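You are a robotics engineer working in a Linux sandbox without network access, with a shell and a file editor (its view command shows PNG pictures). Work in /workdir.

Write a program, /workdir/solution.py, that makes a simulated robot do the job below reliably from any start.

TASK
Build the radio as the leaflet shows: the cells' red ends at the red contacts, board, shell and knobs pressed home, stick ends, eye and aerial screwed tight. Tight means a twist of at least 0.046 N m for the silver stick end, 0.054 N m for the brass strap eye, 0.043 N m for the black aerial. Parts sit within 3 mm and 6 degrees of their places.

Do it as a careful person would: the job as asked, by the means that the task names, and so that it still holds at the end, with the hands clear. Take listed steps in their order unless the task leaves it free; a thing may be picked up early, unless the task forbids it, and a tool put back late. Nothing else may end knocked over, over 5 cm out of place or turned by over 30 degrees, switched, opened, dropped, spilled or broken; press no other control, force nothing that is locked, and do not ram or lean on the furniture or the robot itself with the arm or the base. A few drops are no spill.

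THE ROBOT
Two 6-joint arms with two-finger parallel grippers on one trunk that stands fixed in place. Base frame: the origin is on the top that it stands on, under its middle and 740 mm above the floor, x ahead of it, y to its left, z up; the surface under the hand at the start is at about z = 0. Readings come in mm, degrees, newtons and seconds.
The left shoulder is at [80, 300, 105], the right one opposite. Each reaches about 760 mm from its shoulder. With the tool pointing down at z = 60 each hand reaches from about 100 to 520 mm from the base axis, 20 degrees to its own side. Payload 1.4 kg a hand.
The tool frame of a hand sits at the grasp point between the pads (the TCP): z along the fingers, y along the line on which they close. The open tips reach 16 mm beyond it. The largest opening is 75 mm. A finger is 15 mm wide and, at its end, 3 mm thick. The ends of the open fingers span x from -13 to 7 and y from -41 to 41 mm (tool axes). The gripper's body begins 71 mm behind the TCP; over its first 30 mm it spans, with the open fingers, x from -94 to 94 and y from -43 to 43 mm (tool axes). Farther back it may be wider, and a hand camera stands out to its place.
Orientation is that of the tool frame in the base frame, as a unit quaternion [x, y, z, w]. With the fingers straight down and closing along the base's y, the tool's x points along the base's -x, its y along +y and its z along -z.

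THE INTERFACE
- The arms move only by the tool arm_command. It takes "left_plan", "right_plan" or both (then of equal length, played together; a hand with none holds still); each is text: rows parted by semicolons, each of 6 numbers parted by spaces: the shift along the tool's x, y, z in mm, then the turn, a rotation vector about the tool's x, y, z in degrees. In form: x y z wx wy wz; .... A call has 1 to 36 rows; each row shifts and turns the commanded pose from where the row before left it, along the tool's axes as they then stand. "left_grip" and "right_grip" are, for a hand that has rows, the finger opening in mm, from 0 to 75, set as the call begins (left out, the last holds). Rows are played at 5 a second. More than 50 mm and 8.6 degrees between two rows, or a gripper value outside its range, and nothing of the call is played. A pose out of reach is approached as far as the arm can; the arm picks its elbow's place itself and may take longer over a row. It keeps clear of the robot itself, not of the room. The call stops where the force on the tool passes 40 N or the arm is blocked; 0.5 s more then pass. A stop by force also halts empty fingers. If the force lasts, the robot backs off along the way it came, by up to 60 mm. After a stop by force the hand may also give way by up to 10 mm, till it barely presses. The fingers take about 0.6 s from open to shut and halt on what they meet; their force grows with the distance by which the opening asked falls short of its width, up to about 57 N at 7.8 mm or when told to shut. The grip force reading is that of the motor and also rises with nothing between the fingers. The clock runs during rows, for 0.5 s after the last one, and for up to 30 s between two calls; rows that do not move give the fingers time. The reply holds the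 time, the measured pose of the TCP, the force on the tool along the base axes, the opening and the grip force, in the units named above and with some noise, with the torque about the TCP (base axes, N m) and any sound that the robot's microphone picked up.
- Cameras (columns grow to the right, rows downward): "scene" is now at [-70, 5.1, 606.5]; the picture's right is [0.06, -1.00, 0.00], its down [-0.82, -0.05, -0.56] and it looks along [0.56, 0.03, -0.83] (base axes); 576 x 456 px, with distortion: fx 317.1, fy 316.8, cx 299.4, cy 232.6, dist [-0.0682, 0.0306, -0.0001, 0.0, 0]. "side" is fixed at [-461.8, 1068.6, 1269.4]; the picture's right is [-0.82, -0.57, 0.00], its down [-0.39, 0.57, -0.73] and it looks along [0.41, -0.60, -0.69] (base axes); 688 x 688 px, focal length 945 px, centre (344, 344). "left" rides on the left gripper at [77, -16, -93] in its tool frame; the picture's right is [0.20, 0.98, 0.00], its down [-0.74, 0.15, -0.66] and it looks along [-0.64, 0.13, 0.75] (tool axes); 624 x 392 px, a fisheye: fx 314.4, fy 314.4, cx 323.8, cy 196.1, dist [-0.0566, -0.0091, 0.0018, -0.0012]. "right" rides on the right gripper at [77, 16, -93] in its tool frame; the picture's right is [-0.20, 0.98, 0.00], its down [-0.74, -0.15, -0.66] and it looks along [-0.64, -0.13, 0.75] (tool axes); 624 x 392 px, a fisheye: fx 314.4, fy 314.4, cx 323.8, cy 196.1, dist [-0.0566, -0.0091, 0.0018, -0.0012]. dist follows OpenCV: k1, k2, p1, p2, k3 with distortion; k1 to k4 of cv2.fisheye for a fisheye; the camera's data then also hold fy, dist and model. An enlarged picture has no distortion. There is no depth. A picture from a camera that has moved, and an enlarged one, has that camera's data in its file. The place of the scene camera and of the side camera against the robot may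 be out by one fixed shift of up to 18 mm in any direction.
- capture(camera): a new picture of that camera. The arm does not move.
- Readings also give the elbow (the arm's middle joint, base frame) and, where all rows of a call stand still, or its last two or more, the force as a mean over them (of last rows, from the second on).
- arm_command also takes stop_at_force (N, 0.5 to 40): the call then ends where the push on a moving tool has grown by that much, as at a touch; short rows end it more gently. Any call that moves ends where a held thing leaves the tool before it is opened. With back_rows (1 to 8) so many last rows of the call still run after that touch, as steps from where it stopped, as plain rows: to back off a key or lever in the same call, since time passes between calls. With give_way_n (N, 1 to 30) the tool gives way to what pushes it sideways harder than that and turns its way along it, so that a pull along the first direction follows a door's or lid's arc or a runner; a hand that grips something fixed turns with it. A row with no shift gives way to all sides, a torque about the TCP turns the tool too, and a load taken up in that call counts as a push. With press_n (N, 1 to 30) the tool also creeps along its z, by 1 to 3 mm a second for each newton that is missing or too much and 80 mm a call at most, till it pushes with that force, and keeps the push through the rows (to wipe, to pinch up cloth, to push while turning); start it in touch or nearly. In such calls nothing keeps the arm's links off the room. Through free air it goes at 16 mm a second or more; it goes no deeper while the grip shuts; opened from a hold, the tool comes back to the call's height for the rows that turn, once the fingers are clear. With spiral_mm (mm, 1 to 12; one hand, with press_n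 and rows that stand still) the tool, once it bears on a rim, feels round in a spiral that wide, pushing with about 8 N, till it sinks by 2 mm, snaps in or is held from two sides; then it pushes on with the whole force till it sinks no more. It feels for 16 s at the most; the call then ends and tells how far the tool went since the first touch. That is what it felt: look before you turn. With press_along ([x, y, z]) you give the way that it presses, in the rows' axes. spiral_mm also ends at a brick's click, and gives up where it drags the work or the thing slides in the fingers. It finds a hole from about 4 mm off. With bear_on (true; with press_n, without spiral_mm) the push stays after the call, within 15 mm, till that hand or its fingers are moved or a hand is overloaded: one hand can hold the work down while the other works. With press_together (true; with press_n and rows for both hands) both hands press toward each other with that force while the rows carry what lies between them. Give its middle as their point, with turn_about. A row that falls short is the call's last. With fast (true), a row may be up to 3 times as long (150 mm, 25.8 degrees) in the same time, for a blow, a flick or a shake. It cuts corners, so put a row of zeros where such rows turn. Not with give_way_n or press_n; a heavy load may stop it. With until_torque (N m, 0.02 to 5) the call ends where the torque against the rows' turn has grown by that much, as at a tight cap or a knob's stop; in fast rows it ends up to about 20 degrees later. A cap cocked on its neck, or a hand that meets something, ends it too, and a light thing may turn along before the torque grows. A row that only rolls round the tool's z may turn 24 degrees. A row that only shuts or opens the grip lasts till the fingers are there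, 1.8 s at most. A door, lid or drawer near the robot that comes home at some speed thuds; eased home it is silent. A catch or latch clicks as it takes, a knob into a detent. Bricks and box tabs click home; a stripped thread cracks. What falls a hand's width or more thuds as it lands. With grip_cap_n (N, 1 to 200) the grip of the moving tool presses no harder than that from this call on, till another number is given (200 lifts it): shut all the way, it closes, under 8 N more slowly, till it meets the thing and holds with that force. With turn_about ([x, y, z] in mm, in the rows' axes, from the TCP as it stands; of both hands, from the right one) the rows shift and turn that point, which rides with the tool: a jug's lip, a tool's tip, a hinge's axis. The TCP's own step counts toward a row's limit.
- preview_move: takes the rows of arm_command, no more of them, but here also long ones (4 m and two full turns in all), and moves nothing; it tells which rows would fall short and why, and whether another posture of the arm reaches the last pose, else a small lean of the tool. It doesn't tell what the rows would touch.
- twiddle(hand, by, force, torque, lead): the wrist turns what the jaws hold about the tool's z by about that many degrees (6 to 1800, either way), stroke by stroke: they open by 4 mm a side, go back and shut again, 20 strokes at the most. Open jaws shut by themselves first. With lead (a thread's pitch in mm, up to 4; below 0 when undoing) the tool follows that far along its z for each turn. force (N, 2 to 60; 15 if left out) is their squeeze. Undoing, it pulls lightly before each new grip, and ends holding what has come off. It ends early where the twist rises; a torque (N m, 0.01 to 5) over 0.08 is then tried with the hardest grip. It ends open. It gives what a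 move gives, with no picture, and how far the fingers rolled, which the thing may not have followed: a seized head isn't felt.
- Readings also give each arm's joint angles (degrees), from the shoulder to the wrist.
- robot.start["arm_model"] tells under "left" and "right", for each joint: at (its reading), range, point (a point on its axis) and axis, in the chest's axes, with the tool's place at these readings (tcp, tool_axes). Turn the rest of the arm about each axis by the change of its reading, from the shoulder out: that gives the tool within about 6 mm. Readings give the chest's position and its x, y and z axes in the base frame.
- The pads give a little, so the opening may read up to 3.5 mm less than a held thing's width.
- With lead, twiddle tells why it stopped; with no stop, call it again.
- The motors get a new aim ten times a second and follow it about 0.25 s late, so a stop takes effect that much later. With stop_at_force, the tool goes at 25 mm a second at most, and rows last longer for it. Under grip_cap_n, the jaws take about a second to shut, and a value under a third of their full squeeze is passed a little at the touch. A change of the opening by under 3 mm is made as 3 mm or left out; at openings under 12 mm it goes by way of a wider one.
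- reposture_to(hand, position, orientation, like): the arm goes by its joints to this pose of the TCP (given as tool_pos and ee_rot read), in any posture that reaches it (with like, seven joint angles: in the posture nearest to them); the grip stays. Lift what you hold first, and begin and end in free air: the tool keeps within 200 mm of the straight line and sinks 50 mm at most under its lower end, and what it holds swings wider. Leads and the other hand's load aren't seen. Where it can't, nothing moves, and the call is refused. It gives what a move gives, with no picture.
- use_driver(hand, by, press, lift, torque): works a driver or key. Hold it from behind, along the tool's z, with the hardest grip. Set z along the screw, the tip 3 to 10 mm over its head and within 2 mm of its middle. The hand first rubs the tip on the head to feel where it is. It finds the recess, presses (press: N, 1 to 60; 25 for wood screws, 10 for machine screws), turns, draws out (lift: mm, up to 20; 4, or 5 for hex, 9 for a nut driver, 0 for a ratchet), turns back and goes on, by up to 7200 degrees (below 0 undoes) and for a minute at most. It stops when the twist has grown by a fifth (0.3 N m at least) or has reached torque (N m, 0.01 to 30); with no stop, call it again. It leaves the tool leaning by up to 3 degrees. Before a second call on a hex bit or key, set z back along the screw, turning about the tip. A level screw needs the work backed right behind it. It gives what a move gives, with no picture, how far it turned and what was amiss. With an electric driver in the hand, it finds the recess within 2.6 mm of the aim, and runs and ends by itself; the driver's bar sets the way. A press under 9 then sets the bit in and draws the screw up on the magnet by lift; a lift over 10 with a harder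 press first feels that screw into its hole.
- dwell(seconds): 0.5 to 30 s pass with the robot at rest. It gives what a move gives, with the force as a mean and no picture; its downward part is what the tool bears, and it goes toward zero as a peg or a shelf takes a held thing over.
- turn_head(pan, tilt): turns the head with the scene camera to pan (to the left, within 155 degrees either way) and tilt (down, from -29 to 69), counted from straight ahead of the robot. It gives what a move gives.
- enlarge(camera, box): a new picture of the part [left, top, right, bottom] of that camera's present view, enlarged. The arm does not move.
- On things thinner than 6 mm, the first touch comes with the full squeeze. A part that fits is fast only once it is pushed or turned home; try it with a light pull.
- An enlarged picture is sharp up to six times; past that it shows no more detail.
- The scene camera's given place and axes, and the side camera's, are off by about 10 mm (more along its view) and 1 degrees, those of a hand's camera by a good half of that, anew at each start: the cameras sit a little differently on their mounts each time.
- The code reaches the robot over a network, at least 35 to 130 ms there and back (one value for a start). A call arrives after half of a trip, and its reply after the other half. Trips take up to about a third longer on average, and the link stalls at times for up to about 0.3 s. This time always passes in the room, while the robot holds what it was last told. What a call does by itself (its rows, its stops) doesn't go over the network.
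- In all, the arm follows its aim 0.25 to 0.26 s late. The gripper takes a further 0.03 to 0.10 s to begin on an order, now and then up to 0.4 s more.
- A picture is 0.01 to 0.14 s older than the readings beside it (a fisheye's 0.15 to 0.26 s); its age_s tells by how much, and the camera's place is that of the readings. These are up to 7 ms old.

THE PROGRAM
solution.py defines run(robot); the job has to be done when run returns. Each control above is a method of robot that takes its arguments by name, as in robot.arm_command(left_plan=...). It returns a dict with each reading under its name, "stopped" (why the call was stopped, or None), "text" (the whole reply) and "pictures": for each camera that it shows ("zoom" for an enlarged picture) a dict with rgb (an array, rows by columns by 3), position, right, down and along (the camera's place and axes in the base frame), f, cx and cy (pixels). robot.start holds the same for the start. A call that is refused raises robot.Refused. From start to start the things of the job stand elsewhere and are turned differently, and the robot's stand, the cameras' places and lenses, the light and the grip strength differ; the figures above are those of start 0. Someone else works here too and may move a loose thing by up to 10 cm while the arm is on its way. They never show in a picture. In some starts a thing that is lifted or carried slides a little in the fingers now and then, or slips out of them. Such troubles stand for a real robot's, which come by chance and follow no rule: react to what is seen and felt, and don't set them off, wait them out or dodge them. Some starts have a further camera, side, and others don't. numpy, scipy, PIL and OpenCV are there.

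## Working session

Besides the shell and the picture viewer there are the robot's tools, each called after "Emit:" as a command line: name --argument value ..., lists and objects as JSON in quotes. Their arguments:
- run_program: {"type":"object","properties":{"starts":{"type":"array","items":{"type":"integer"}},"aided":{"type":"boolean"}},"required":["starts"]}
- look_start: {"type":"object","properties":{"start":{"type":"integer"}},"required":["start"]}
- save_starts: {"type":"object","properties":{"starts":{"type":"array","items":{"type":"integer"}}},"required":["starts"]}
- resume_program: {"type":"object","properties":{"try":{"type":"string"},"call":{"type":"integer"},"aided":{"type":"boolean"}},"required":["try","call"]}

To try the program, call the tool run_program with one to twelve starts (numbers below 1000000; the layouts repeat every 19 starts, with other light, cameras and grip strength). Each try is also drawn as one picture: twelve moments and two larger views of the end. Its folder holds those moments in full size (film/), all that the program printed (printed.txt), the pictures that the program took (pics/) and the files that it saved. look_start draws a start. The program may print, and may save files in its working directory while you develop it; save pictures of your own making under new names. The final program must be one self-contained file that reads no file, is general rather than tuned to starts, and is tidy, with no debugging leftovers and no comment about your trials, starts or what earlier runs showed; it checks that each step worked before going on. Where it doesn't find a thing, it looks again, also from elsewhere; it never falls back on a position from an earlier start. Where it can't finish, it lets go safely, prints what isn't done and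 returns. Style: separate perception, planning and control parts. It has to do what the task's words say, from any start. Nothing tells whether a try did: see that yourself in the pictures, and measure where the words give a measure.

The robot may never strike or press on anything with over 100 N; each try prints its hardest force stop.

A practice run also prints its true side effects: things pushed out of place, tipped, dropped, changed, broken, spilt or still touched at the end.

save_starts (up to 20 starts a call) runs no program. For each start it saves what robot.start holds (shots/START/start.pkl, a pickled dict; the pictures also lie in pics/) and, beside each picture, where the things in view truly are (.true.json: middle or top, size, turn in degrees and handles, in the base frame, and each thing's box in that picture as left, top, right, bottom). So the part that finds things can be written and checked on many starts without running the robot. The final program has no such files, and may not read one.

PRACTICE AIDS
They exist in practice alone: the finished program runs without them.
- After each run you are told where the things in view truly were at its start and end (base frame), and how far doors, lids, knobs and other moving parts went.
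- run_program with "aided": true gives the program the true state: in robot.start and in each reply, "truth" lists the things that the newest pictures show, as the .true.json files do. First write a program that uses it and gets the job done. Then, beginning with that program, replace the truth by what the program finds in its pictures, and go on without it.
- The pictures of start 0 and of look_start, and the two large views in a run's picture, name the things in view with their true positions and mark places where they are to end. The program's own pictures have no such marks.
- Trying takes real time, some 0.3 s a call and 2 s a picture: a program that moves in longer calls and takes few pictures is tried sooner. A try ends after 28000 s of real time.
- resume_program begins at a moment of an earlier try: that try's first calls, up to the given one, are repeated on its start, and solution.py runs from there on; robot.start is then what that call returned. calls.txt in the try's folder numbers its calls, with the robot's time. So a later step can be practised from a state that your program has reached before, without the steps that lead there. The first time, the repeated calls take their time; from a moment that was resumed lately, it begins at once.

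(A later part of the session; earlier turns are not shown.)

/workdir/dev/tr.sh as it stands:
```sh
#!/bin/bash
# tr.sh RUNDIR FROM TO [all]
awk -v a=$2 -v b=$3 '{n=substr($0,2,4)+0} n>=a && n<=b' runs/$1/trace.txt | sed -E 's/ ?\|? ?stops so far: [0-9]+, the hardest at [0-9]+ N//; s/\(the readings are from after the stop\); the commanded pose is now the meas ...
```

Emit:
run_program --starts '[133,136,138,139,140,141,142,143,145,147,150,158]' --aided true

```text
start 133: the program ran to its end; ended at 1863 s after 1046 calls; force stops 0; side effects: none; picture: runs/028_start133/film.png
truly, at the start (base frame, mm): yellow cell middle [173.0, -56.0, 17.0], turned 21.0 degrees; yellow cell middle [249.0, -104.0, 17.0], turned 87.0 degrees; black display middle [157.0, -147.0, 22.0], turned -92.0 degrees; purple radio module middle [260.0, -326.0, 30.0], turned -84.0 degrees; red gimbal middle [453.0, 170.0, 32.0], turned 61.0 degrees; orange switch middle [159.0, -356.0, 8.0], turned -31.0 degrees; blue gimbal middle [418.0, -317.0, 32.0], turned 173.0 degrees; orange switch middle [221.0, -184.0, 32.0], turned -15.0 degrees; green main board middle [271.0, -179.0, 15.0], turned 95.0 degrees; white front shell middle [306.0, 365.0, 21.0], turned 139.0 degrees; silver stick end middle [353.0, -224.0, 14.0], turned -101.0 degrees; black knob middle [159.0, 158.0, 16.0], turned 176.0 degrees; silver stick end middle [370.0, -308.0, 14.0], turned -109.0 degrees; black knob middle [255.0, 225.0, 16.0], turned -90.0 degrees; brass strap eye middle [310.0, 225.0, 21.0], turned -90.0 degrees; black aerial middle [405.0, -60.0, 48.0], turned -90.0 degrees
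truly, at the end (base frame, mm): yellow cell middle [205.0, 131.0, 22.0], turned -90.0 degrees; yellow cell middle [205.0, 49.0, 22.0], turned -91.0 degrees; black display middle [232.0, 90.0, 26.0], turned -90.0 degrees; purple radio module middle [321.0, 90.0, 34.0], turned 91.0 degrees; red gimbal middle [270.0, 144.0, 36.0], turned -179.0 degrees; orange switch middle [321.0, 17.0, 36.0], turned 90.0 degrees; blue gimbal middle [270.0, 36.0, 36.0], turned -179.0 degrees; orange switch middle [322.0, 163.0, 36.0], turned 89.0 degrees; green main board middle [280.0, 90.0, 24.0], turned -90.0 degrees; white front shell middle [266.0, 90.0, 33.0], turned -90.0 degrees; silver stick end middle [270.0, 36.0, 60.0], turned -83.0 degrees; black knob middle [320.0, 46.0, 54.0], turned 54.0 degrees; silver stick end middle [270.0, 144.0, 60.0], turned -70.0 degrees; black knob middle [321.0, 134.0, 54.0], turned 151.0 degrees; brass strap eye middle [255.0, 90.0, 58.0], turned -147.0 degrees; black aerial middle [321.0, 90.0, 87.0], turned -86.0 degrees
The radio is built.
real 3501 cpu 314

start 136: the program ran to its end; ended at 1874 s after 1040 calls; force stops 0; side effects: none; picture: runs/028_start136/film.png
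truly, at the start (base frame, mm): yellow cell middle [200.0, 40.0, 17.0], turned -90.0 degrees; yellow cell middle [250.0, 40.0, 17.0], turned -90.0 degrees; black display middle [172.0, -44.0, 22.0], turned 47.0 degrees; purple radio module middle [167.0, -166.0, 30.0], turned -36.0 degrees; red gimbal middle [391.0, 91.0, 32.0], turned 101.0 degrees; orange switch middle [297.0, -34.0, 32.0], turned -150.0 degrees; blue gimbal middle [394.0, -186.0, 32.0], turned 54.0 degrees; orange switch middle [170.0, -262.0, 10.0], turned -9.0 degrees; green main board middle [250.0, -32.0, 15.0], turned -108.0 degrees; white front shell middle [336.0, 537.0, 21.0], turned -89.0 degrees; silver stick end middle [390.0, -99.0, 14.0], turned 70.0 degrees; black knob middle [159.0, 329.0, 16.0], turned -117.0 degrees; silver stick end middle [305.0, -244.0, 6.0], turned -50.0 degrees; black knob middle [255.0, 325.0, 16.0], turned -90.0 degrees; brass strap eye middle [377.0, 337.0, 16.0], turned -10.0 degrees; black aerial middle [405.0, 40.0, 48.0], turned -90.0 degrees
truly, at the end (base frame, mm): yellow cell middle [205.0, 232.0, 22.0], turned -90.0 degrees; yellow cell middle [205.0, 148.0, 22.0], turned -90.0 degrees; black display middle [233.0, 190.0, 26.0], turned -90.0 degrees; purple radio module middle [321.0, 191.0, 34.0], turned -89.0 degrees; red gimbal middle [270.0, 245.0, 36.0], turned -179.0 degrees; orange switch middle [322.0, 263.0, 36.0], turned -90.0 degrees; blue gimbal middle [270.0, 137.0, 36.0], turned -179.0 degrees; orange switch middle [322.0, 117.0, 36.0], turned -90.0 degrees; green main board middle [280.0, 191.0, 24.0], turned -90.0 degrees; white front shell middle [266.0, 191.0, 33.0], turned -90.0 degrees; silver stick end middle [270.0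, 245.0, 60.0], turned -59.0 degrees; black knob middle [321.0, 147.0, 54.0], turned -115.0 degrees; silver stick end middle [270.0, 137.0, 60.0], turned -141.0 degrees; black knob middle [321.0, 235.0, 54.0], turned 135.0 degrees; brass strap eye middle [255.0, 191.0, 58.0], turned 67.0 degrees; black aerial middle [321.0, 191.0, 87.0], turned -27.0 degrees
370 switch 0 no hand can get the switch to its seat
670 knob 1 the knob is not where it was
The radio is built.
real 3657 cpu 325

start 138: the program ran to its end; ended at 1945 s after 1135 calls; force stops 0; side effects: none; picture: runs/028_start138/film.png
truly, at the start (base frame, mm): yellow cell middle [160.0, -69.0, 17.0], turned 168.0 degrees; yellow cell middle [250.0, -60.0, 17.0], turned -90.0 degrees; black display middle [397.0, -189.0, 22.0], turned 94.0 degrees; purple radio module middle [305.0, -300.0, 30.0], turned 18.0 degrees; red gimbal middle [438.0, 116.0, 32.0], turned -29.0 degrees; orange switch middle [208.0, -316.0, 32.0], turned -3.0 degrees; blue gimbal middle [139.0, -232.0, 29.0], turned 141.0 degrees; orange switch middle [326.0, -149.0, 32.0], turned 54.0 degrees; green main board middle [260.0, -186.0, 15.0], turned 119.0 degrees; white front shell middle [301.0, 451.0, 21.0], turned 29.0 degrees; silver stick end middle [343.0, -229.0, 14.0], turned 122.0 degrees; black knob middle [143.0, 235.0, 8.0], turned -88.0 degrees; silver stick end middle [375.0, -257.0, 14.0], turned -81.0 degrees; black knob middle [255.0, 225.0, 16.0], turned -90.0 degrees; brass strap eye middle [357.0, 273.0, 16.0], turned -127.0 degrees; black aerial middle [405.0, -60.0, 48.0], turned -90.0 degrees
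truly, at the end (base frame, mm): yellow cell middle [205.0, 48.0, 22.0], turned -90.0 degrees; yellow cell middle [205.0, 132.0, 22.0], turned -90.0 degrees; black display middle [233.0, 91.0, 26.0], turned -90.0 degrees; purple radio module middle [321.0, 90.0, 34.0], turned 91.0 degrees; red gimbal middle [270.0, 144.0, 36.0], turned 91.0 degrees; orange switch middle [321.0, 17.0, 36.0], turned 90.0 degrees; blue gimbal middle [269.0, 36.0, 36.0], turned -89.0 degrees; orange switch middle [322.0, 163.0, 36.0], turned 90.0 degrees; green main board middle [280.0, 90.0, 24.0], turned -90.0 degrees; white front shell middle [266.0, 90.0, 33.0], turned -91.0 degrees; silver stick end middle [269.0, 36.0, 60.0], turned -104.0 degrees; black knob middle [320.0, 46.0, 54.0], turned -26.0 degrees; silver stick end middle [270.0, 144.0, 60.0], turned 64.0 degrees; black knob middle [321.0, 134.0, 54.0], turned 151.0 degrees; brass strap eye middle [255.0, 90.0, 58.0], turned 120.0 degrees; black aerial middle [321.0, 90.0, 87.0], turned -85.0 degrees
The radio is built.
real 3605 cpu 262

start 139: the program ran to its end; ended at 2178 s after 1309 calls; force stops 0; side effects: none; picture: runs/028_start139/film.png
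truly, at the start (base frame, mm): yellow cell middle [65.0, -14.0, 9.0], turned 99.0 degrees; yellow cell middle [250.0, -60.0, 17.0], turned -90.0 degrees; black display middle [392.0, -217.0, 22.0], turned 69.0 degrees; purple radio module middle [142.0, -108.0, 27.0], turned -11.0 degrees; red gimbal middle [425.0, 57.0, 32.0], turned -98.0 degrees; orange switch middle [216.0, -300.0, 32.0], turned 176.0 degrees; blue gimbal middle [410.0, -306.0, 32.0], turned -19.0 degrees; orange switch middle [349.0, -292.0, 32.0], turned -159.0 degrees; green main board middle [224.0, -143.0, 15.0], turned -48.0 degrees; white front shell middle [264.0, 350.0, 21.0], turned 87.0 degrees; silver stick end middle [319.0, -205.0, 14.0], turned 85.0 degrees; black knob middle [137.0, 256.0, 8.0], turned -94.0 degrees; silver stick end middle [297.0, -261.0, 14.0], turned 130.0 degrees; black knob middle [196.0, 227.0, 16.0], turned 130.0 degrees; brass strap eye middle [310.0, 225.0, 21.0], turned -90.0 degrees; black aerial middle [405.0, -60.0, 48.0], turned -90.0 degrees
truly, at the end (base frame, mm): yellow cell middle [205.0, 48.0, 22.0], turned -90.0 degrees; yellow cell middle [206.0, 133.0, 22.0], turned -90.0 degrees; black display middle [233.0, 90.0, 26.0], turned -90.0 degrees; purple radio module middle [321.0, 90.0, 34.0], turned -89.0 degrees; red gimbal middle [270.0, 144.0, 36.0], turned 1.0 degrees; orange switch middle [322.0, 17.0, 36.0], turned 90.0 degrees; blue gimbal middle [270.0, 36.0, 36.0], turned 91.0 degrees; orange switch middle [322.0, 163.0, 36.0], turned -90.0 degrees; green main board middle [280.0, 90.0, 24.0], turned -91.0 degrees; white front shell middle [266.0, 90.0, 33.0], turned -90.0 degrees; silver stick end middle [270.0, 36.0, 60.0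], turned -30.0 degrees; black knob middle [321.0, 46.0, 54.0], turned -112.0 degrees; silver stick end middle [270.0, 144.0, 60.0], turned 28.0 degrees; black knob middle [321.0, 134.0, 54.0], turned -5.0 degrees; brass strap eye middle [255.0, 90.0, 58.0], turned -176.0 degrees; black aerial middle [321.0, 90.0, 87.0], turned -70.0 degrees
325 switch 0 the left arm stopped short: stopped in row 4 (left hand): the held thing left the tool; the commanded pose is now the measured one
623 front shell 0 the front shell does not come to rest over its seat
903 knob 0 the knob does not go into its guides
1041 stick end 0 the right arm stopped short: stopped in row 17 (right hand): the held thing left the tool; the commanded pose is now the measured one
The radio is built.
real 4223 cpu 307

start 140: the program ran to its end; ended at 2094 s after 1187 calls; force stops 0; side effects: none; picture: runs/028_start140/film.png
truly, at the start (base frame, mm): yellow cell middle [250.0, -110.0, 17.0], turned -90.0 degrees; yellow cell middle [270.0, -96.0, 17.0], turned 89.0 degrees; black display middle [466.0, -349.0, 22.0], turned 158.0 degrees; purple radio module middle [483.0, -184.0, 30.0], turned 179.0 degrees; red gimbal middle [442.0, 88.0, 32.0], turned -50.0 degrees; orange switch middle [237.0, -357.0, 32.0], turned -180.0 degrees; blue gimbal middle [418.0, -234.0, 32.0], turned -134.0 degrees; orange switch middle [173.0, -273.0, 8.0], turned 159.0 degrees; green main board middle [288.0, -204.0, 15.0], turned -173.0 degrees; white front shell middle [268.0, 391.0, 21.0], turned 54.0 degrees; silver stick end middle [409.0, -298.0, 14.0], turned 179.0 degrees; black knob middle [196.0, 171.0, 8.0], turned -31.0 degrees; silver stick end middle [335.0, -363.0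, 14.0], turned -103.0 degrees; black knob middle [284.0, 175.0, 16.0], turned 135.0 degrees; brass strap eye middle [330.0, 152.0, 16.0], turned -2.0 degrees; black aerial middle [455.0, -110.0, 48.0], turned -90.0 degrees
truly, at the end (base frame, mm): yellow cell middle [260.0, -4.0, 23.0], turned -89.0 degrees; yellow cell middle [259.0, 80.0, 23.0], turned -89.0 degrees; black display middle [286.0, 39.0, 27.0], turned -89.0 degrees; purple radio module middle [374.0, 40.0, 38.0], turned -88.0 degrees; red gimbal middle [322.0, 93.0, 38.0], turned -89.0 degrees; orange switch middle [373.0, 113.0, 40.0], turned -89.0 degrees; blue gimbal middle [323.0, -15.0, 38.0], turned -89.0 degrees; orange switch middle [376.0, -33.0, 40.0], turned -89.0 degrees; green main board middle [333.0, 39.0, 27.0], turned -89.0 degrees; white front shell middle [319.0, 39.0, 35.0], turned -89.0 degrees; silver stick end middle [321.0, 93.0, 63.0], turned -47.0 degrees; black knob middle [374.0, -4.0, 59.0], turned 30.0 degrees; silver stick end middle [322.0, -15.0, 63.0], turned -29.0 degrees; black knob middle [372.0, 84.0, 59.0], turned 18.0 degrees; brass strap eye middle [307.0, 39.0, 60.0], turned -20.0 degrees; black aerial middle [372.0, 40.0, 91.0], turned 169.0 degrees
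121 main board 0 the main board is not where it was
597 front shell 0 the front shell has shifted too far in the fingers
The radio is built.
real 4056 cpu 341

start 141: the program ran to its end; ended at 1802 s after 1040 calls; force stops 0; side effects: none; picture: runs/028_start141/film.png
truly, at the start (base frame, mm): yellow cell middle [217.0, -20.0, 17.0], turned -110.0 degrees; yellow cell middle [300.0, -10.0, 17.0], turned -90.0 degrees; black display middle [458.0, -93.0, 22.0], turned -101.0 degrees; purple radio module middle [336.0, -276.0, 30.0], turned 179.0 degrees; red gimbal middle [504.0, 156.0, 32.0], turned 24.0 degrees; orange switch middle [469.0, -214.0, 32.0], turned -4.0 degrees; blue gimbal middle [250.0, -197.0, 32.0], turned 112.0 degrees; orange switch middle [212.0, -115.0, 32.0], turned -155.0 degrees; green main board middle [283.0, -99.0, 15.0], turned 50.0 degrees; white front shell middle [325.0, 504.0, 21.0], turned -76.0 degrees; silver stick end middle [381.0, -194.0, 14.0], turned 161.0 degrees; black knob middle [268.0, 328.0, 16.0], turned 162.0 degrees; silver stick end middle [388.0, -259.0, 14.0], turned -91.0 degrees; black knob middle [305.0, 275.0, 16.0], turned -90.0 degrees; brass strap eye middle [394.0, 303.0, 16.0], turned 115.0 degrees; black aerial middle [455.0, -10.0, 48.0], turned -90.0 degrees
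truly, at the end (base frame, mm): yellow cell middle [255.0, 182.0, 22.0], turned -90.0 degrees; yellow cell middle [254.0, 99.0, 22.0], turned -90.0 degrees; black display middle [283.0, 141.0, 26.0], turned -90.0 degrees; purple radio module middle [370.0, 140.0, 34.0], turned -89.0 degrees; red gimbal middle [320.0, 194.0, 36.0], turned 1.0 degrees; orange switch middle [371.0, 66.0, 36.0], turned 90.0 degrees; blue gimbal middle [319.0, 86.0, 36.0], turned -179.0 degrees; orange switch middle [372.0, 213.0, 36.0], turned -90.0 degrees; green main board middle [329.0, 140.0, 24.0], turned -90.0 degrees; white front shell middle [315.0, 140.0, 33.0], turned -91.0 degrees; silver stick end middle [319.0, 86.0, 60.0], turned 94.0 degrees; black knob middle [371.0, 184.0, 54.0], turned 72.0 degrees; silver stick end middle [320.0, 194.0, 60.0], turned 94.0 degrees; black knob middle [370.0, 96.0, 54.0], turned -90.0 degrees; brass strap eye middle [304.0, 140.0, 58.0], turned 60.0 degrees; black aerial middle [370.0, 140.0, 87.0], turned -89.0 degrees
The radio is built.
real 3497 cpu 245

start 142: the program ran to its end; ended at 1811 s after 948 calls; force stops 0; side effects: none; picture: runs/028_start142/film.png
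truly, at the start (base frame, mm): yellow cell middle [250.0, 40.0, 17.0], turned -90.0 degrees; yellow cell middle [300.0, 40.0, 17.0], turned -90.0 degrees; black display middle [421.0, -41.0, 22.0], turned -71.0 degrees; purple radio module middle [267.0, -224.0, 30.0], turned -42.0 degrees; red gimbal middle [495.0, 146.0, 32.0], turned 14.0 degrees; orange switch middle [350.0, -196.0, 32.0], turned 77.0 degrees; blue gimbal middle [490.0, -100.0, 32.0], turned 50.0 degrees; orange switch middle [424.0, -121.0, 32.0], turned -17.0 degrees; green main board middle [310.0, -35.0, 15.0], turned 68.0 degrees; white front shell middle [310.0, 553.0, 21.0], turned 66.0 degrees; silver stick end middle [345.0, -134.0, 14.0], turned 144.0 degrees; black knob middle [233.0, 353.0, 16.0], turned 4.0 degrees; silver stick end middle [329.0, -245.0, 6.0], turned -91.0 degrees; black knob middle [305.0, 366.0, 16.0], turned 176.0 degrees; brass strap eye middle [355.0, 347.0, 16.0], turned 38.0 degrees; black aerial middle [455.0, 40.0, 48.0], turned -90.0 degrees
truly, at the end (base frame, mm): yellow cell middle [256.0, 232.0, 22.0], turned -90.0 degrees; yellow cell middle [255.0, 149.0, 22.0], turned -90.0 degrees; black display middle [283.0, 191.0, 26.0], turned -90.0 degrees; purple radio module middle [371.0, 191.0, 34.0], turned 91.0 degrees; red gimbal middle [320.0, 245.0, 36.0], turned 91.0 degrees; orange switch middle [372.0, 263.0, 36.0], turned -90.0 degrees; blue gimbal middle [320.0, 137.0, 36.0], turned 91.0 degrees; orange switch middle [372.0, 118.0, 36.0], turned 90.0 degrees; green main board middle [330.0, 191.0, 24.0], turned -89.0 degrees; white front shell middle [316.0, 191.0, 33.0], turned -90.0 degrees; silver stick end middle [320.0, 245.0,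 60.0], turned 147.0 degrees; black knob middle [371.0, 147.0, 54.0], turned 33.0 degrees; silver stick end middle [320.0, 137.0, 60.0], turned 5.0 degrees; black knob middle [371.0, 235.0, 54.0], turned 86.0 degrees; brass strap eye middle [305.0, 191.0, 58.0], turned 174.0 degrees; black aerial middle [371.0, 191.0, 87.0], turned -175.0 degrees
The radio is built.
real 3347 cpu 239

start 143: the program ran to its end; ended at 3117 s after 1907 calls; force stops 0; side effects: none; picture: runs/028_start143/film.png
truly, at the start (base frame, mm): yellow cell middle [203.0, -4.0, 17.0], turned 175.0 degrees; yellow cell middle [300.0, -10.0, 17.0], turned -90.0 degrees; black display middle [214.0, -81.0, 22.0], turned -61.0 degrees; purple radio module middle [244.0, -176.0, 30.0], turned 12.0 degrees; red gimbal middle [493.0, 146.0, 32.0], turned -17.0 degrees; orange switch middle [298.0, -156.0, 32.0], turned -58.0 degrees; blue gimbal middle [463.0, -90.0, 32.0], turned -127.0 degrees; orange switch middle [200.0, -304.0, 8.0], turned -160.0 degrees; green main board middle [316.0, -101.0, 15.0], turned 92.0 degrees; white front shell middle [365.0, 455.0, 21.0], turned 92.0 degrees; silver stick end middle [422.0, -194.0, 14.0], turned -153.0 degrees; black knob middle [260.0, 261.0, 16.0], turned 43.0 degrees; silver stick end middle [346.0, -247.0, 14.0], turned 147.0 degrees; black knob middle [305.0, 275.0, 16.0], turned -90.0 degrees; brass strap eye middle [406.0, 307.0, 16.0], turned -82.0 degrees; black aerial middle [455.0, -10.0, 48.0], turned -90.0 degrees
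truly, at the end (base frame, mm): yellow cell middle [256.0, 99.0, 22.0], turned -90.0 degrees; yellow cell middle [256.0, 183.0, 22.0], turned -90.0 degrees; black display middle [283.0, 141.0, 26.0], turned -90.0 degrees; purple radio module middle [371.0, 140.0, 34.0], turned 91.0 degrees; red gimbal middle [320.0, 195.0, 36.0], turned 1.0 degrees; orange switch middle [372.0, 213.0, 36.0], turned 90.0 degrees; blue gimbal middle [320.0, 87.0, 36.0], turned 1.0 degrees; orange switch middle [372.0, 67.0, 36.0], turned 90.0 degrees; green main board middle [330.0, 140.0, 24.0], turned -90.0 degrees; white front shell middle [316.0, 140.0, 33.0], turned -90.0 degrees; silver stick end middle [320.0, 87.0, 60.0], turned -46.0 degrees; black knob middle [371.0, 96.0, 54.0], turned 13.0 degrees; silver stick end middle [320.0, 195.0, 60.0], turned -31.0 degrees; black knob middle [371.0, 184.0, 54.0], turned 152.0 degrees; brass strap eye middle [305.0, 141.0, 58.0], turned 9.0 degrees; black aerial middle [371.0, 140.0, 87.0], turned -112.0 degrees
361 switch 0 the switch is not on its seat
450 switch 0 the switch is not where it was
563 switch 0 the fingers did not close on the switch
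808 switch 0 the switch does not come to rest over its seat
866 switch 0 the fingers did not close on the switch
1081 switch 0 the switch does not come to rest over its seat
1158 switch 0 the fingers did not close on the switch
1187 switch 0 the hand does not come to rest over the switch
The radio is built.
real 5871 cpu 885

start 145: the program ran to its end; ended at 1812 s after 1005 calls; force stops 0; side effects: none; picture: runs/028_start145/film.png
truly, at the start (base frame, mm): yellow cell middle [200.0, -60.0, 17.0], turned -90.0 degrees; yellow cell middle [250.0, -60.0, 17.0], turned -90.0 degrees; black display middle [235.0, -325.0, 22.0], turned -64.0 degrees; purple radio module middle [156.0, -42.0, 30.0], turned -81.0 degrees; red gimbal middle [446.0, -19.0, 32.0], turned -179.0 degrees; orange switch middle [485.0, -149.0, 10.0], turned 109.0 degrees; blue gimbal middle [415.0, -289.0, 32.0], turned 111.0 degrees; orange switch middle [340.0, -170.0, 32.0], turned 65.0 degrees; green main board middle [260.0, -160.0, 15.0], turned -90.0 degrees; white front shell middle [267.0, 447.0, 21.0], turned -109.0 degrees; silver stick end middle [330.0, -220.0, 18.0], turned -90.0 degrees; black knob middle [132.0, 270.0, 8.0], turned -93.0 degrees; silver stick end middle [310.0, -265.0, 14.0], turned -22.0 degrees; black knob middle [229.0, 307.0, 16.0], turned -62.0 degrees; brass strap eye middle [298.0, 250.0, 16.0], turned -156.0 degrees; black aerial middle [405.0, -60.0, 48.0], turned -90.0 degrees
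truly, at the end (base frame, mm): yellow cell middle [206.0, 47.0, 22.0], turned -90.0 degrees; yellow cell middle [205.0, 132.0, 22.0], turned -90.0 degrees; black display middle [232.0, 90.0, 26.0], turned -90.0 degrees; purple radio module middle [320.0, 90.0, 34.0], turned -89.0 degrees; red gimbal middle [270.0, 144.0, 36.0], turned -89.0 degrees; orange switch middle [321.0, 17.0, 36.0], turned -90.0 degrees; blue gimbal middle [270.0, 36.0, 36.0], turned -180.0 degrees; orange switch middle [322.0, 162.0, 36.0], turned 90.0 degrees; green main board middle [279.0, 90.0, 24.0], turned -90.0 degrees; white front shell middle [265.0, 90.0, 33.0], turned -90.0 degrees; silver stick end middle [270.0, 144.0, 60.0], turned 32.0 degrees; black knob middle [320.0, 46.0, 54.0], turned -131.0 degrees; silver stick end middle [270.0, 36.0, 60.0], turned -16.0 degrees; black knob middle [320.0, 134.0, 54.0], turned -151.0 degrees; brass strap eye middle [254.0, 90.0, 58.0], turned -73.0 degrees; black aerial middle [320.0, 90.0, 87.0], turned -72.0 degrees
The radio is built.
real 3394 cpu 263

start 147: the program ran to its end; ended at 2010 s after 1048 calls; force stops 0; side effects: none; picture: runs/028_start147/film.png
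truly, at the start (base frame, mm): yellow cell middle [161.0, 16.0, 9.0], turned 38.0 degrees; yellow cell middle [300.0, -10.0, 17.0], turned -90.0 degrees; black display middle [238.0, -92.0, 22.0], turned 91.0 degrees; purple radio module middle [193.0, -209.0, 27.0], turned -122.0 degrees; red gimbal middle [435.0, 122.0, 32.0], turned 176.0 degrees; orange switch middle [550.0, -137.0, 8.0], turned 42.0 degrees; blue gimbal middle [324.0, -223.0, 32.0], turned 111.0 degrees; orange switch middle [227.0, -261.0, 32.0], turned -34.0 degrees; green main board middle [286.0, -125.0, 15.0], turned -64.0 degrees; white front shell middle [388.0, 415.0, 21.0], turned -34.0 degrees; silver stick end middle [415.0, -180.0, 14.0], turned -170.0 degrees; black knob middle [216.0, 299.0, 16.0], turned 155.0 degrees; silver stick end middle [440.0, -277.0, 14.0], turned -53.0 degrees; black knob middle [305.0, 275.0, 16.0], turned -90.0 degrees; brass strap eye middle [429.0, 225.0, 16.0], turned 167.0 degrees; black aerial middle [455.0, -10.0, 48.0], turned -90.0 degrees
truly, at the end (base frame, mm): yellow cell middle [255.0, 98.0, 22.0], turned -90.0 degrees; yellow cell middle [255.0, 182.0, 22.0], turned -90.0 degrees; black display middle [283.0, 140.0, 26.0], turned -90.0 degrees; purple radio module middle [370.0, 141.0, 34.0], turned -89.0 degrees; red gimbal middle [320.0, 195.0, 36.0], turned -179.0 degrees; orange switch middle [371.0, 67.0, 36.0], turned 90.0 degrees; blue gimbal middle [319.0, 87.0, 36.0], turned 91.0 degrees; orange switch middle [372.0, 213.0, 36.0], turned -90.0 degrees; green main board middle [329.0, 141.0, 24.0], turned -90.0 degrees; white front shell middle [315.0, 141.0, 33.0], turned -90.0 degrees; silver stick end middle [320.0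, 195.0, 60.0], turned -92.0 degrees; black knob middle [371.0, 185.0, 54.0], turned 65.0 degrees; silver stick end middle [319.0, 87.0, 60.0], turned 152.0 degrees; black knob middle [370.0, 97.0, 54.0], turned -90.0 degrees; brass strap eye middle [304.0, 141.0, 58.0], turned -1.0 degrees; black aerial middle [370.0, 141.0, 87.0], turned -72.0 degrees
129 main board 0 the main board is not where it was
428 blue gimbal 0 the right arm stopped short: stopped in row 12 (right hand): the held thing left the tool; the commanded pose is now the measured one
975 aerial 0 the aerial has shifted too far in the fingers
The radio is built.
real 3752 cpu 334

start 150: the program ran to its end; ended at 1861 s after 1004 calls; force stops 0; side effects: none; picture: runs/028_start150/film.png
truly, at the start (base frame, mm): yellow cell middle [226.0, 0.0, 17.0], turned -166.0 degrees; yellow cell middle [300.0, -10.0, 17.0], turned -90.0 degrees; black display middle [215.0, -261.0, 22.0], turned 100.0 degrees; purple radio module middle [444.0, -138.0, 30.0], turned 91.0 degrees; red gimbal middle [475.0, 114.0, 32.0], turned 86.0 degrees; orange switch middle [391.0, -252.0, 32.0], turned -4.0 degrees; blue gimbal middle [463.0, -202.0, 32.0], turned -28.0 degrees; orange switch middle [213.0, -145.0, 32.0], turned -99.0 degrees; green main board middle [310.0, -110.0, 15.0], turned -90.0 degrees; white front shell middle [298.0, 432.0, 21.0], turned -125.0 degrees; silver stick end middle [352.0, -140.0, 14.0], turned -164.0 degrees; black knob middle [245.0, 265.0, 16.0], turned 19.0 degrees; silver stick end middle [406.0, -294.0, 10.0], turned -102.0 degrees; black knob middle [288.0, 270.0, 16.0], turned 58.0 degrees; brass strap eye middle [360.0, 275.0, 21.0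], turned -90.0 degrees; black aerial middle [455.0, -10.0, 48.0], turned -90.0 degrees
truly, at the end (base frame, mm): yellow cell middle [256.0, 98.0, 22.0], turned -90.0 degrees; yellow cell middle [256.0, 182.0, 22.0], turned -90.0 degrees; black display middle [283.0, 140.0, 26.0], turned -90.0 degrees; purple radio module middle [371.0, 140.0, 34.0], turned 91.0 degrees; red gimbal middle [320.0, 194.0, 36.0], turned 1.0 degrees; orange switch middle [372.0, 67.0, 36.0], turned 89.0 degrees; blue gimbal middle [320.0, 86.0, 36.0], turned 91.0 degrees; orange switch middle [372.0, 213.0, 36.0], turned -89.0 degrees; green main board middle [330.0, 140.0, 24.0], turned -91.0 degrees; white front shell middle [316.0, 140.0, 33.0], turned -91.0 degrees; silver stick end middle [320.0, 194.0, 60.0], turned -66.0 degrees; black knob middle [371.0, 96.0, 54.0], turned -12.0 degrees; silver stick end middle [320.0, 86.0, 60.0], turned 15.0 degrees; black knob middle [371.0, 184.0, 54.0], turned -64.0 degrees; brass strap eye middle [305.0, 140.0, 58.0], turned -129.0 degrees; black aerial middle [371.0, 140.0, 87.0], turned -71.0 degrees
538 front shell 0 the front shell does not come to rest over its seat
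The radio is built.
real 3496 cpu 245

start 158: the program ran to its end; ended at 1673 s after 902 calls; force stops 0; side effects: none; picture: runs/028_start158/film.png
truly, at the start (base frame, mm): yellow cell middle [65.0, -14.0, 9.0], turned 99.0 degrees; yellow cell middle [250.0, -60.0, 17.0], turned -90.0 degrees; black display middle [392.0, -217.0, 22.0], turned 69.0 degrees; purple radio module middle [142.0, -108.0, 27.0], turned -11.0 degrees; red gimbal middle [425.0, 57.0, 32.0], turned -98.0 degrees; orange switch middle [216.0, -300.0, 32.0], turned 176.0 degrees; blue gimbal middle [410.0, -306.0, 32.0], turned -19.0 degrees; orange switch middle [349.0, -292.0, 32.0], turned -159.0 degrees; green main board middle [224.0, -143.0, 15.0], turned -48.0 degrees; white front shell middle [264.0, 350.0, 21.0], turned 87.0 degrees; silver stick end middle [319.0, -205.0, 14.0], turned 85.0 degrees; black knob middle [137.0, 256.0, 8.0], turned -94.0 degrees; silver stick end middle [297.0, -261.0, 14.0], turned 130.0 degrees; black knob middle [196.0, 227.0, 16.0], turned 130.0 degrees; brass strap eye middle [310.0, 225.0, 21.0], turned -90.0 degrees; black aerial middle [405.0, -60.0, 48.0], turned -90.0 degrees
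truly, at the end (base frame, mm): yellow cell middle [205.0, 48.0, 22.0], turned -90.0 degrees; yellow cell middle [205.0, 133.0, 22.0], turned -90.0 degrees; black display middle [232.0, 90.0, 26.0], turned -90.0 degrees; purple radio module middle [321.0, 91.0, 34.0], turned -89.0 degrees; red gimbal middle [270.0, 145.0, 36.0], turned 1.0 degrees; orange switch middle [322.0, 18.0, 36.0], turned 90.0 degrees; blue gimbal middle [270.0, 37.0, 36.0], turned 91.0 degrees; orange switch middle [322.0, 164.0, 36.0], turned -90.0 degrees; green main board middle [280.0, 91.0, 24.0], turned -91.0 degrees; white front shell middle [266.0, 91.0, 33.0], turned -91.0 degrees; silver stick end middle [270.0, 37.0, 60.0], turned -22.0 degrees; black knob middle [321.0, 47.0, 54.0], turned -95.0 degrees; silver stick end middle [270.0, 145.0, 60.0], turned 73.0 degrees; black knob middle [321.0, 135.0, 54.0], turned 10.0 degrees; brass strap eye middle [255.0, 91.0, 58.0], turned -131.0 degrees; black aerial middle [321.0, 91.0, 87.0], turned 2.0 degrees
186 cell 1 the cell is not where it was
The radio is built.
real 3169 cpu 240
```

```bash
cd /workdir; W=200 dev/tr.sh 028_start140 520 760 | head -150
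```

```text
[ 520 863.6] held switch 0.66 moved [-0. -0.02 -0.02] [-0.02 -0.05 -0.04] vs truth [0. 0.2 0.3]
[ 520 863.6] radio seen off by [0.03 0.47 0.92] [ 0.02 0.11 -0.04] 
[ 520 863.6] MISS switch [ 1.3 -2.03 11.93] [-0.35 0.02 -0.69]
[ 522 865.1] held switch 0.56 moved [ 0. 0.01 -0.02] [ 0.05 -0.03 -0.11] vs truth [0.3 0.1 0.3]
[ 522 865.1] radio seen off by [0.28 0.5 1.11] [ 0.06 0.09 -0.1 ] 
[ 522 865.1] MISS switch [-0.85 0.19 8.74] [ 0.14 0.32 -0.85]
[ 524 866.5] held switch 0.66 moved [ 0. -0.01 0. ] [-0.05 -0.03 -0.03] vs truth [ 0.6 -0.2 0.4]
[ 524 866.5] radio seen off by [0.11 0.78 0.86] [ 0.06 0.16 -0.03] 
[ 524 866.5] MISS switch [ 0.77 -2.86 12.06] [-0.28 0.2 -1.01]
[ 527 868.9] held switch 0.57 moved [0. 0.02 0.02] [ 0.06 0.05 -0. ] vs truth [0.7 0.8 1.1]
[ 527 868.9] radio seen off by [0.52 1.1 1.48] [ 0.06 0.06 -0.06] 
[ 527 868.9] MISS switch [-1.69 0.12 8.12] [ 0.42 0.43 -0.84]
[ 529 870.3] held switch 0.64 moved [ 0. -0.01 0.01] [-0.03 -0.02 -0.03] vs truth [0. 0.1 1.6]
[ 529 870.3] radio seen off by [0.25 0.82 1.64] [ 0.04 0.07 -0.05] 
[ 529 870.3] MISS switch [ 1.05 -1.86 11.13] [-0.19 0.06 -0.82]
[ 529 870.3] enter
[ 530 873.1] . l arm_com 12 {'stop_at_force': 7} [370.75 -27.12 49.59] F [-2.0, 3.3, -1.2] w 19.0 41.3 stopped in row 9 (left hand): the force on the tool changed by as much as was asked; the commande
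[ 531 875.2] . l arm_com 9 {'stop_at_force': 11} [369.44 -27.55 48.71] F [-1.2, 0.7, 1.0] w 19.0 42.3 stopped in row 7 (left hand): the force on the tool changed by as much as was asked; the commanded
[ 532 877.3] . l arm_com 8 {'stop_at_force': 16} [367.78 -27.6 46.34] F [1.0, 0.2, 16.3] w 19.0 41.3 
[ 533 877.3] held switch 0.56 moved [-0. 0.01 -0.01] [ 0.02 -0. -0.09] vs truth [-0.9 -0.4 -2.1]
[ 533 877.3] radio seen off by [-0.89 0.47 -1.19] [-0.18 0.2 -0.13] 
[ 533 877.3] MISS switch [2.37 0.77 6.65] [-0.31 -0.82 -0.31]
[ 537 881.9] next aim [ 0.27 -1.66 -1.08] ray [ 0.14 -0.71 -0.69]
[ 537 881.9] aim 1
[ 538 881.9] held switch 0.57 moved [ 0.01 -0. -0.01] [-0.01 -0.07 0.02] vs truth [ 0.5 -0.2 0.6]
[ 538 881.9] radio seen off by [-0.12 0.35 1.35] [-0.03 0.05 -0.09] 
[ 538 881.9] MISS switch [ 2.23 -0.53 6.74] [-0.55 -1.12 -0.06]
[ 541 884.4] held switch 0.57 moved [-0. -0.02 0.02] [-0.05 0.01 0.02] vs truth [0.1 0.1 1.2]
[ 541 884.4] radio seen off by [-0.01 0.56 1.9 ] [-0.14 0.02 -0.18] 
[ 541 884.4] MISS switch [-1.41 -1.75 8.64] [-0.81 -1.05 -0.12]
[ 544 886.8] held switch 0.6 moved [-0. 0.02 -0.03] [ 0.04 -0.01 -0.09] vs truth [ 0. -0.5 0.9]
[ 544 886.8] radio seen off by [0.17 0.51 1.71] [-0.09 0.03 -0.16] 
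[ 544 886.8] MISS switch [ 0.51 -2.13 10.44] [-1.19 -1.32 -0.25]
[ 545 888.1] . l arm_com 2 {'stop_at_force': 15} [370.67 -28.74 54.83] F [-3.6, 3.3, -1.1] w 19.0 41.7 
[ 546 888.1] held switch 0.66 moved [-0. -0.01 0.03] [-0.05 0.06 0.08] vs truth [-0.2 -0. 0.6]
[ 546 888.1] radio seen off by [-0.29 0.19 0.79] [-0.06 0.13 -0.08] 
[ 546 888.1] MISS switch [ 2.64 -1.71 13.13] [-0.34 -0.15 0.14]
[ 549 890.5] held switch 0.61 moved [ 0. 0.01 -0.02] [ 0.06 -0.05 -0.08] vs truth [ 0.4 -0.4 0.2]
[ 549 890.5] radio seen off by [-0.02 0.12 0.77] [-0.03 0.07 -0.15] 
[ 549 890.5] MISS switch [-0.61 -2.15 9.1 ] [0.27 0.49 0.03]
[ 553 893.9] held switch 0.57 moved [ 0.01 -0. 0.02] [-0.03 -0.03 -0.03] vs truth [ 0.1 -1. 1.6]
[ 553 893.9] radio seen off by [0.05 0.05 1.02] [ 0.07 -0.04 -0.07] 
[ 553 893.9] MISS switch [ 0.31 -1.62 7.41] [ 0.34 0.51 -0.05]
[ 556 896.3] held switch 0.6 moved [-0.01 0. -0.02] [-0.01 -0.01 0.04] vs truth [ 0.5 -0.1 1.1]
[ 556 896.3] radio seen off by [0.23 0.13 1.43] [ 0.01 0.01 -0.09] 
[ 556 896.3] MISS switch [ 2.31 -2.02 10.17] [-0.22 0.16 0.13]
[ 559 898.6] held switch 0.66 moved [-0. 0. 0.03] [-0.01 0.07 0.05] vs truth [-0.2 -0.7 1. ]
[ 559 898.6] radio seen off by [0.2 0.21 1.38] [ 0. 0.07 -0.1 ] 
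[ 559 898.6] MISS switch [ 0.52 -2.56 10.9 ] [-0.1 0.17 -0. ]
[ 563 902.0] held switch 0.56 moved [-0. 0.01 -0.04] [ 0.02 -0.08 -0.1 ] vs truth [-0.1 -0.7 1.6]
[ 563 902.0] radio seen off by [0.25 0.17 1.83] [-0.01 -0.02 -0.18] 
[ 563 902.0] MISS switch [-1.35 -1.36 7.13] [ 0.23 0.43 -0.14]
[ 566 904.2] held switch 0.66 moved [ 0. -0.01 -0.01] [-0.01 -0.06 -0.02] vs truth [-0.3 -0.4 0.5]
[ 566 904.2] radio seen off by [-0.29 0.29 1.43] [ 0.03 0.05 -0.11] 
[ 566 904.2] MISS switch [ 1.54 -2.84 10.51] [-0.25 0.23 -0.02]
[ 566 904.2] enter
[ 567 907.1] . l arm_com 13 {'stop_at_force': 7} [368.49 -30.62 49.1 ] F [-0.9, 0.8, 0.5] w 19.0 41.4 stopped in row 8 (left hand): the force on the tool changed by as much as was asked; the commanded
[ 568 909.6] . l arm_com 10 {'stop_at_force': 11} [367.04 -29.17 40.46] F [1.9, -2.4, 5.9] w 19.0 41.8 
[ 569 909.6] held switch 0.36 moved [ 0.01 0.03 -0.01] [ 0.11 -0.08 0.1 ] vs truth [-0.3 0.2 0.3]
[ 569 909.6] radio seen off by [-0. 0.36 0.6 ] [ 0.07 0.11 -0.15] 
[ 569 909.6] MISS switch [-0.35 -0.85 -1.01] [0.2 0.69 0.05]
[ 569 909.6] fasten 1
[ 571 912.8] check switch
[ 572 912.8] radio seen off by [-0.07 0.58 1.26] [-0.15 0.12 -0.09] 
[ 572 912.8] seated switch [-0.25 -0.14 0.64 1.13] 0.79 seat vs truth [-0. 0. 0.1]
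[ 572 912.8] STEP front shell 0
[ 572 912.8] check cell
[ 574 920.8] radio seen off by [-0.43 -0.28 0.56] [ 0.08 -0.44 -0.08] 
[ 574 920.8] seated cell [-0.16 0.35 -0.87 0.83] 0.91 seat vs truth [-0. -0.2 0.5]
[ 574 920.8] check cell
[ 575 920.8] radio seen off by [ 0.49 0. -1.05] [ 0.1 -0.09 -0.15] 
[ 575 920.8] seated cell [-0.07 -0.47 -0.48 0.75] 0.87 seat vs truth [0. 0.8 0.5]
[ 575 920.8] check radio module
[ 576 920.8] radio seen off by [-0.52 -0.37 0.61] [ 0.15 -0.02 -0.15] 
[ 576 920.8] seated radio module [-0.2 -0.53 0.89 0.69] 0.85 seat vs truth [ 0. 0. -0.4]
[ 576 920.8] check display
[ 577 920.8] radio seen off by [-0.07 -0.16 -0.26] [ 0.09 0.03 -0.08] 
[ 577 920.8] seated display [-0.03 0.05 0.63 0.88] 0.9 seat vs truth [ 0. -0. -0.1]
[ 577 920.8] check red gimbal
[ 578 920.8] radio seen off by [-0.13 -0.24 0.13] [ 0.15 -0.01 -0.18] 
[ 578 920.8] seated red gimbal [-0.17 0.01 1.06 0.57] 0.76 seat vs truth [ 0. 0. -0.4]
[ 578 920.8] check blue gimbal
[ 579 920.8] radio seen off by [ 0.09 -0.23 -0.28] [ 0.01 -0.14 -0.17] 
[ 579 920.8] seated blue gimbal [-0.12 -0.08 0.08 0.54] 0.76 seat vs truth [ 0. 0. -0.4]
[ 579 920.8] check switch
[ 580 920.8] radio seen off by [-0.27 -0.37 0.25] [0.16 0.27 0.07] 
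[ 580 920.8] seated switch [-0.09 -0.18 0.42 0.77] 0.82 seat vs truth [-0. 0. 0.1]
[ 580 920.8] check switch
[ 581 920.8] radio seen off by [-0.25 -0.36 0.53] [-0.2 -0.17 -0.38] 
[ 581 920.8] seated switch [ 0.02 -0.11 1.43 1.47] 0.84 seat vs truth [-1. 0. 0.1]
[ 581 920.8] line_up front shell 0
[ 581 920.8] leg left slant 0 last True cost 1.9 take [311. 361. 43.] put [252. 43. 55.] q [-18. 6. 118. 53. 91. 34.]
[ 583 927.8] saw front shell 0.6 [262.1 394.3 21.5] up [-0.01 -0.01 1. ] vs truth [-0.5 0.1 0.5]
[ 583 927.8] leg left slant 0 last True cost -1.1 take [310. 360. 45.] put [252. 43. 55.] q [-19. 5. 118. 54. 90. 33.]
[ 583 927.8] take front shell
[ 585 932.5] . l arm_com 9 {'stop_at_force': 15} [310.66 359.08 45.65] F [-0.1, -0.4, 0.3] w 47.2 0.0 
[ 587 934.6] . l arm_com 1 {'grip_cap_n': 45.0, 'left_grip': 0.0} [310.52 360.33 43.93] F [-0.3, 0.1, 0.6] w 36.5 40.9 
[ 588 934.6] held front shell 0.57 moved [-0.07 -0.52 0.08] [-0.08 -0.16 0.28] vs truth [-0.1 -0.4 0.7]
[ 589 936.2] insert 0
[ 589 936.2] carry_over 0
[ 590 943.8] aim 0
[ 591 943.8] held front shell 0.6 moved [-0.07 -0.06 -0.22] [-0.08 -0.21 -0.01] vs truth [0.5 1.5 1.3]
[ 591 943.8] radio seen off by [0. 0. 0.] [0. 0. 0.] NOFIT
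[ 591 943.8] MISS front shell [-2.52 2.79 47.18] [-0.76 0.87 1.02]
[ 592 946.6] . l arm_com 8 {'stop_at_force': 15} [252.05 40.32 78.06] F [-0.2, 1.9, -1.0] w 36.5 39.9 
[ 593 946.6] held front shell 0.65 moved [-0.01 0.03 -0.04] [ 0.16 -0.03 -0.01] vs truth [-0. 0.8 1.7]
[ 593 946.6] radio seen off by [0. 0. 0.] [0. 0. 0.] NOFIT
[ 593 946.6] MISS front shell [ 0.19 -2.94 23.66] [-0.47 0.07 0.01]
[ 594 949.0] . l arm_com 6 {'stop_at_force': 15} [257.21 42.59 65.81] F [-0.5, 1.0, 2.5] w 36.5 39.5 
[ 595 949.0] held front shell 0.64 moved [-0.59 0.12 -2.78] [ 1.69 0.1 -0.53] vs truth [-0.2 1.5 0.1]
[ 595 949.0] radio seen off by [-0.61 0.63 0.09] [-0.03 0.03 -0.51] 
[ 595 949.0] MISS front shell [ 7.41 -1.6 15.94] [ 0.37 -3.43 -0.17]
[ 596 950.9] . l arm_com 4 {'stop_at_force': 15} [251.81 45.5 63.42] F [-1.7, 1.3, 1.1] w 36.5 38.7 
[ 597 950.9] held front shell 0.68 moved [ 0.62 0.25 -1.63] [1.66 4.1 0.03] vs truth [-1.1 1.7 0.5]
[ 597 950.9] radio seen off by [0. 0. 0.] [0. 0. 0.] NOFIT
[ 597 950.9] MISS front shell [-1.23 2.37 11.69] [ 4.6 -1.57 -0.82]
[ 597 950.9] carry_over 0
[ 597 950.9] SETBACK carry_over the front shell has shifted too far in the fingers
[ 597 950.9] SETBACK aim the front shell has shifted too far in the fingers
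[ 597 950.9] SETBACK insert the front shell has shifted too far in the fingers
[ 597 950.9] FAILED front shell the front shell has shifted too far in the fingers
[ 597 950.9] recover 0
[ 598 952.3] . l arm_com 1 {'grip_cap_n': 45.0, 'left_grip': 0.0} [251.81 45.4 63.52] F [-2.2, 1.8, -0.8] w 36.5 39.0 
[ 600 953.9] held front shell 0.65 moved [0. 0.02 0.03] [-0.03 0.01 -0.01] vs truth [-1.3 1.2 2.1]
[ 600 953.9] set_down 0
[ 602 960.0] held front shell 0.61 moved [0.08 0.13 0.25] [0.12 0.15 0.02] vs truth [-0.7 -1.3 1. ]
[ 604 963.0] . l arm_com 5 {'stop_at_force': 15} [398.27 293.25 42.99] F [4.0, 0.0, 6.3] w 36.5 38.9 
[ 607 967.3] survey
[ 615 972.6] STEP front shell 0
[ 615 972.6] check cell
[ 616 972.6] radio seen off by [-0.39 -0.26 0.56] [ 0.09 -0.43 -0.07] 
[ 616 972.6] seated cell [-0.16 0.35 -0.89 0.83] 0.91 seat vs truth [-0. -0.2 0.5]
[ 616 972.6] check cell
[ 617 972.6] radio seen off by [ 0.5 -0.01 -0.99] [ 0.08 -0.02 -0.12] 
[ 617 972.6] seated cell [-0.11 -0.49 -0.42 0.49] 0.85 seat vs truth [0. 0.8 0.5]
[ 617 972.6] check radio module
[ 618 972.6] radio seen off by [-0.86 -0.32 1.11] [ 0.12 0.02 -0.08] 
[ 618 972.6] seated radio module [-0.19 -0.56 0.83 0.68] 0.85 seat vs truth [ 0. 0. -0.4]
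[ 618 972.6] check display
[ 619 972.6] radio seen off by [-0.04 -0.14 -0.27] [ 0.11 0.11 -0.07] 
[ 619 972.6] seated display [-0.06 0.08 0.69 0.88] 0.91 seat vs truth [ 0. -0. -0.1]
[ 619 972.6] check red gimbal
[ 620 972.6] radio seen off by [-0.49 -0.27 0.55] [ 0.14 -0.13 -0.08] 
[ 620 972.6] seated red gimbal [-0.11 0. 1.09 0.43] 0.77 seat vs truth [ 0. 0. -0.4]
[ 620 972.6] check blue gimbal
[ 621 972.6] radio seen off by [ 0.1 -0.22 -0.18] [ 0.02 -0.18 -0.15] 
[ 621 972.6] seated blue gimbal [-0.12 -0.04 0.03 0.62] 0.76 seat vs truth [ 0. 0. -0.4]
[ 621 972.6] check switch
[ 622 972.6] radio seen off by [-0.26 -0.34 0.28] [0.15 0.29 0.07] 
[ 622 972.6] seated switch [-0.09 -0.27 0.9 0.78] 0.8 seat vs truth [-0. 1. 0.1]
```

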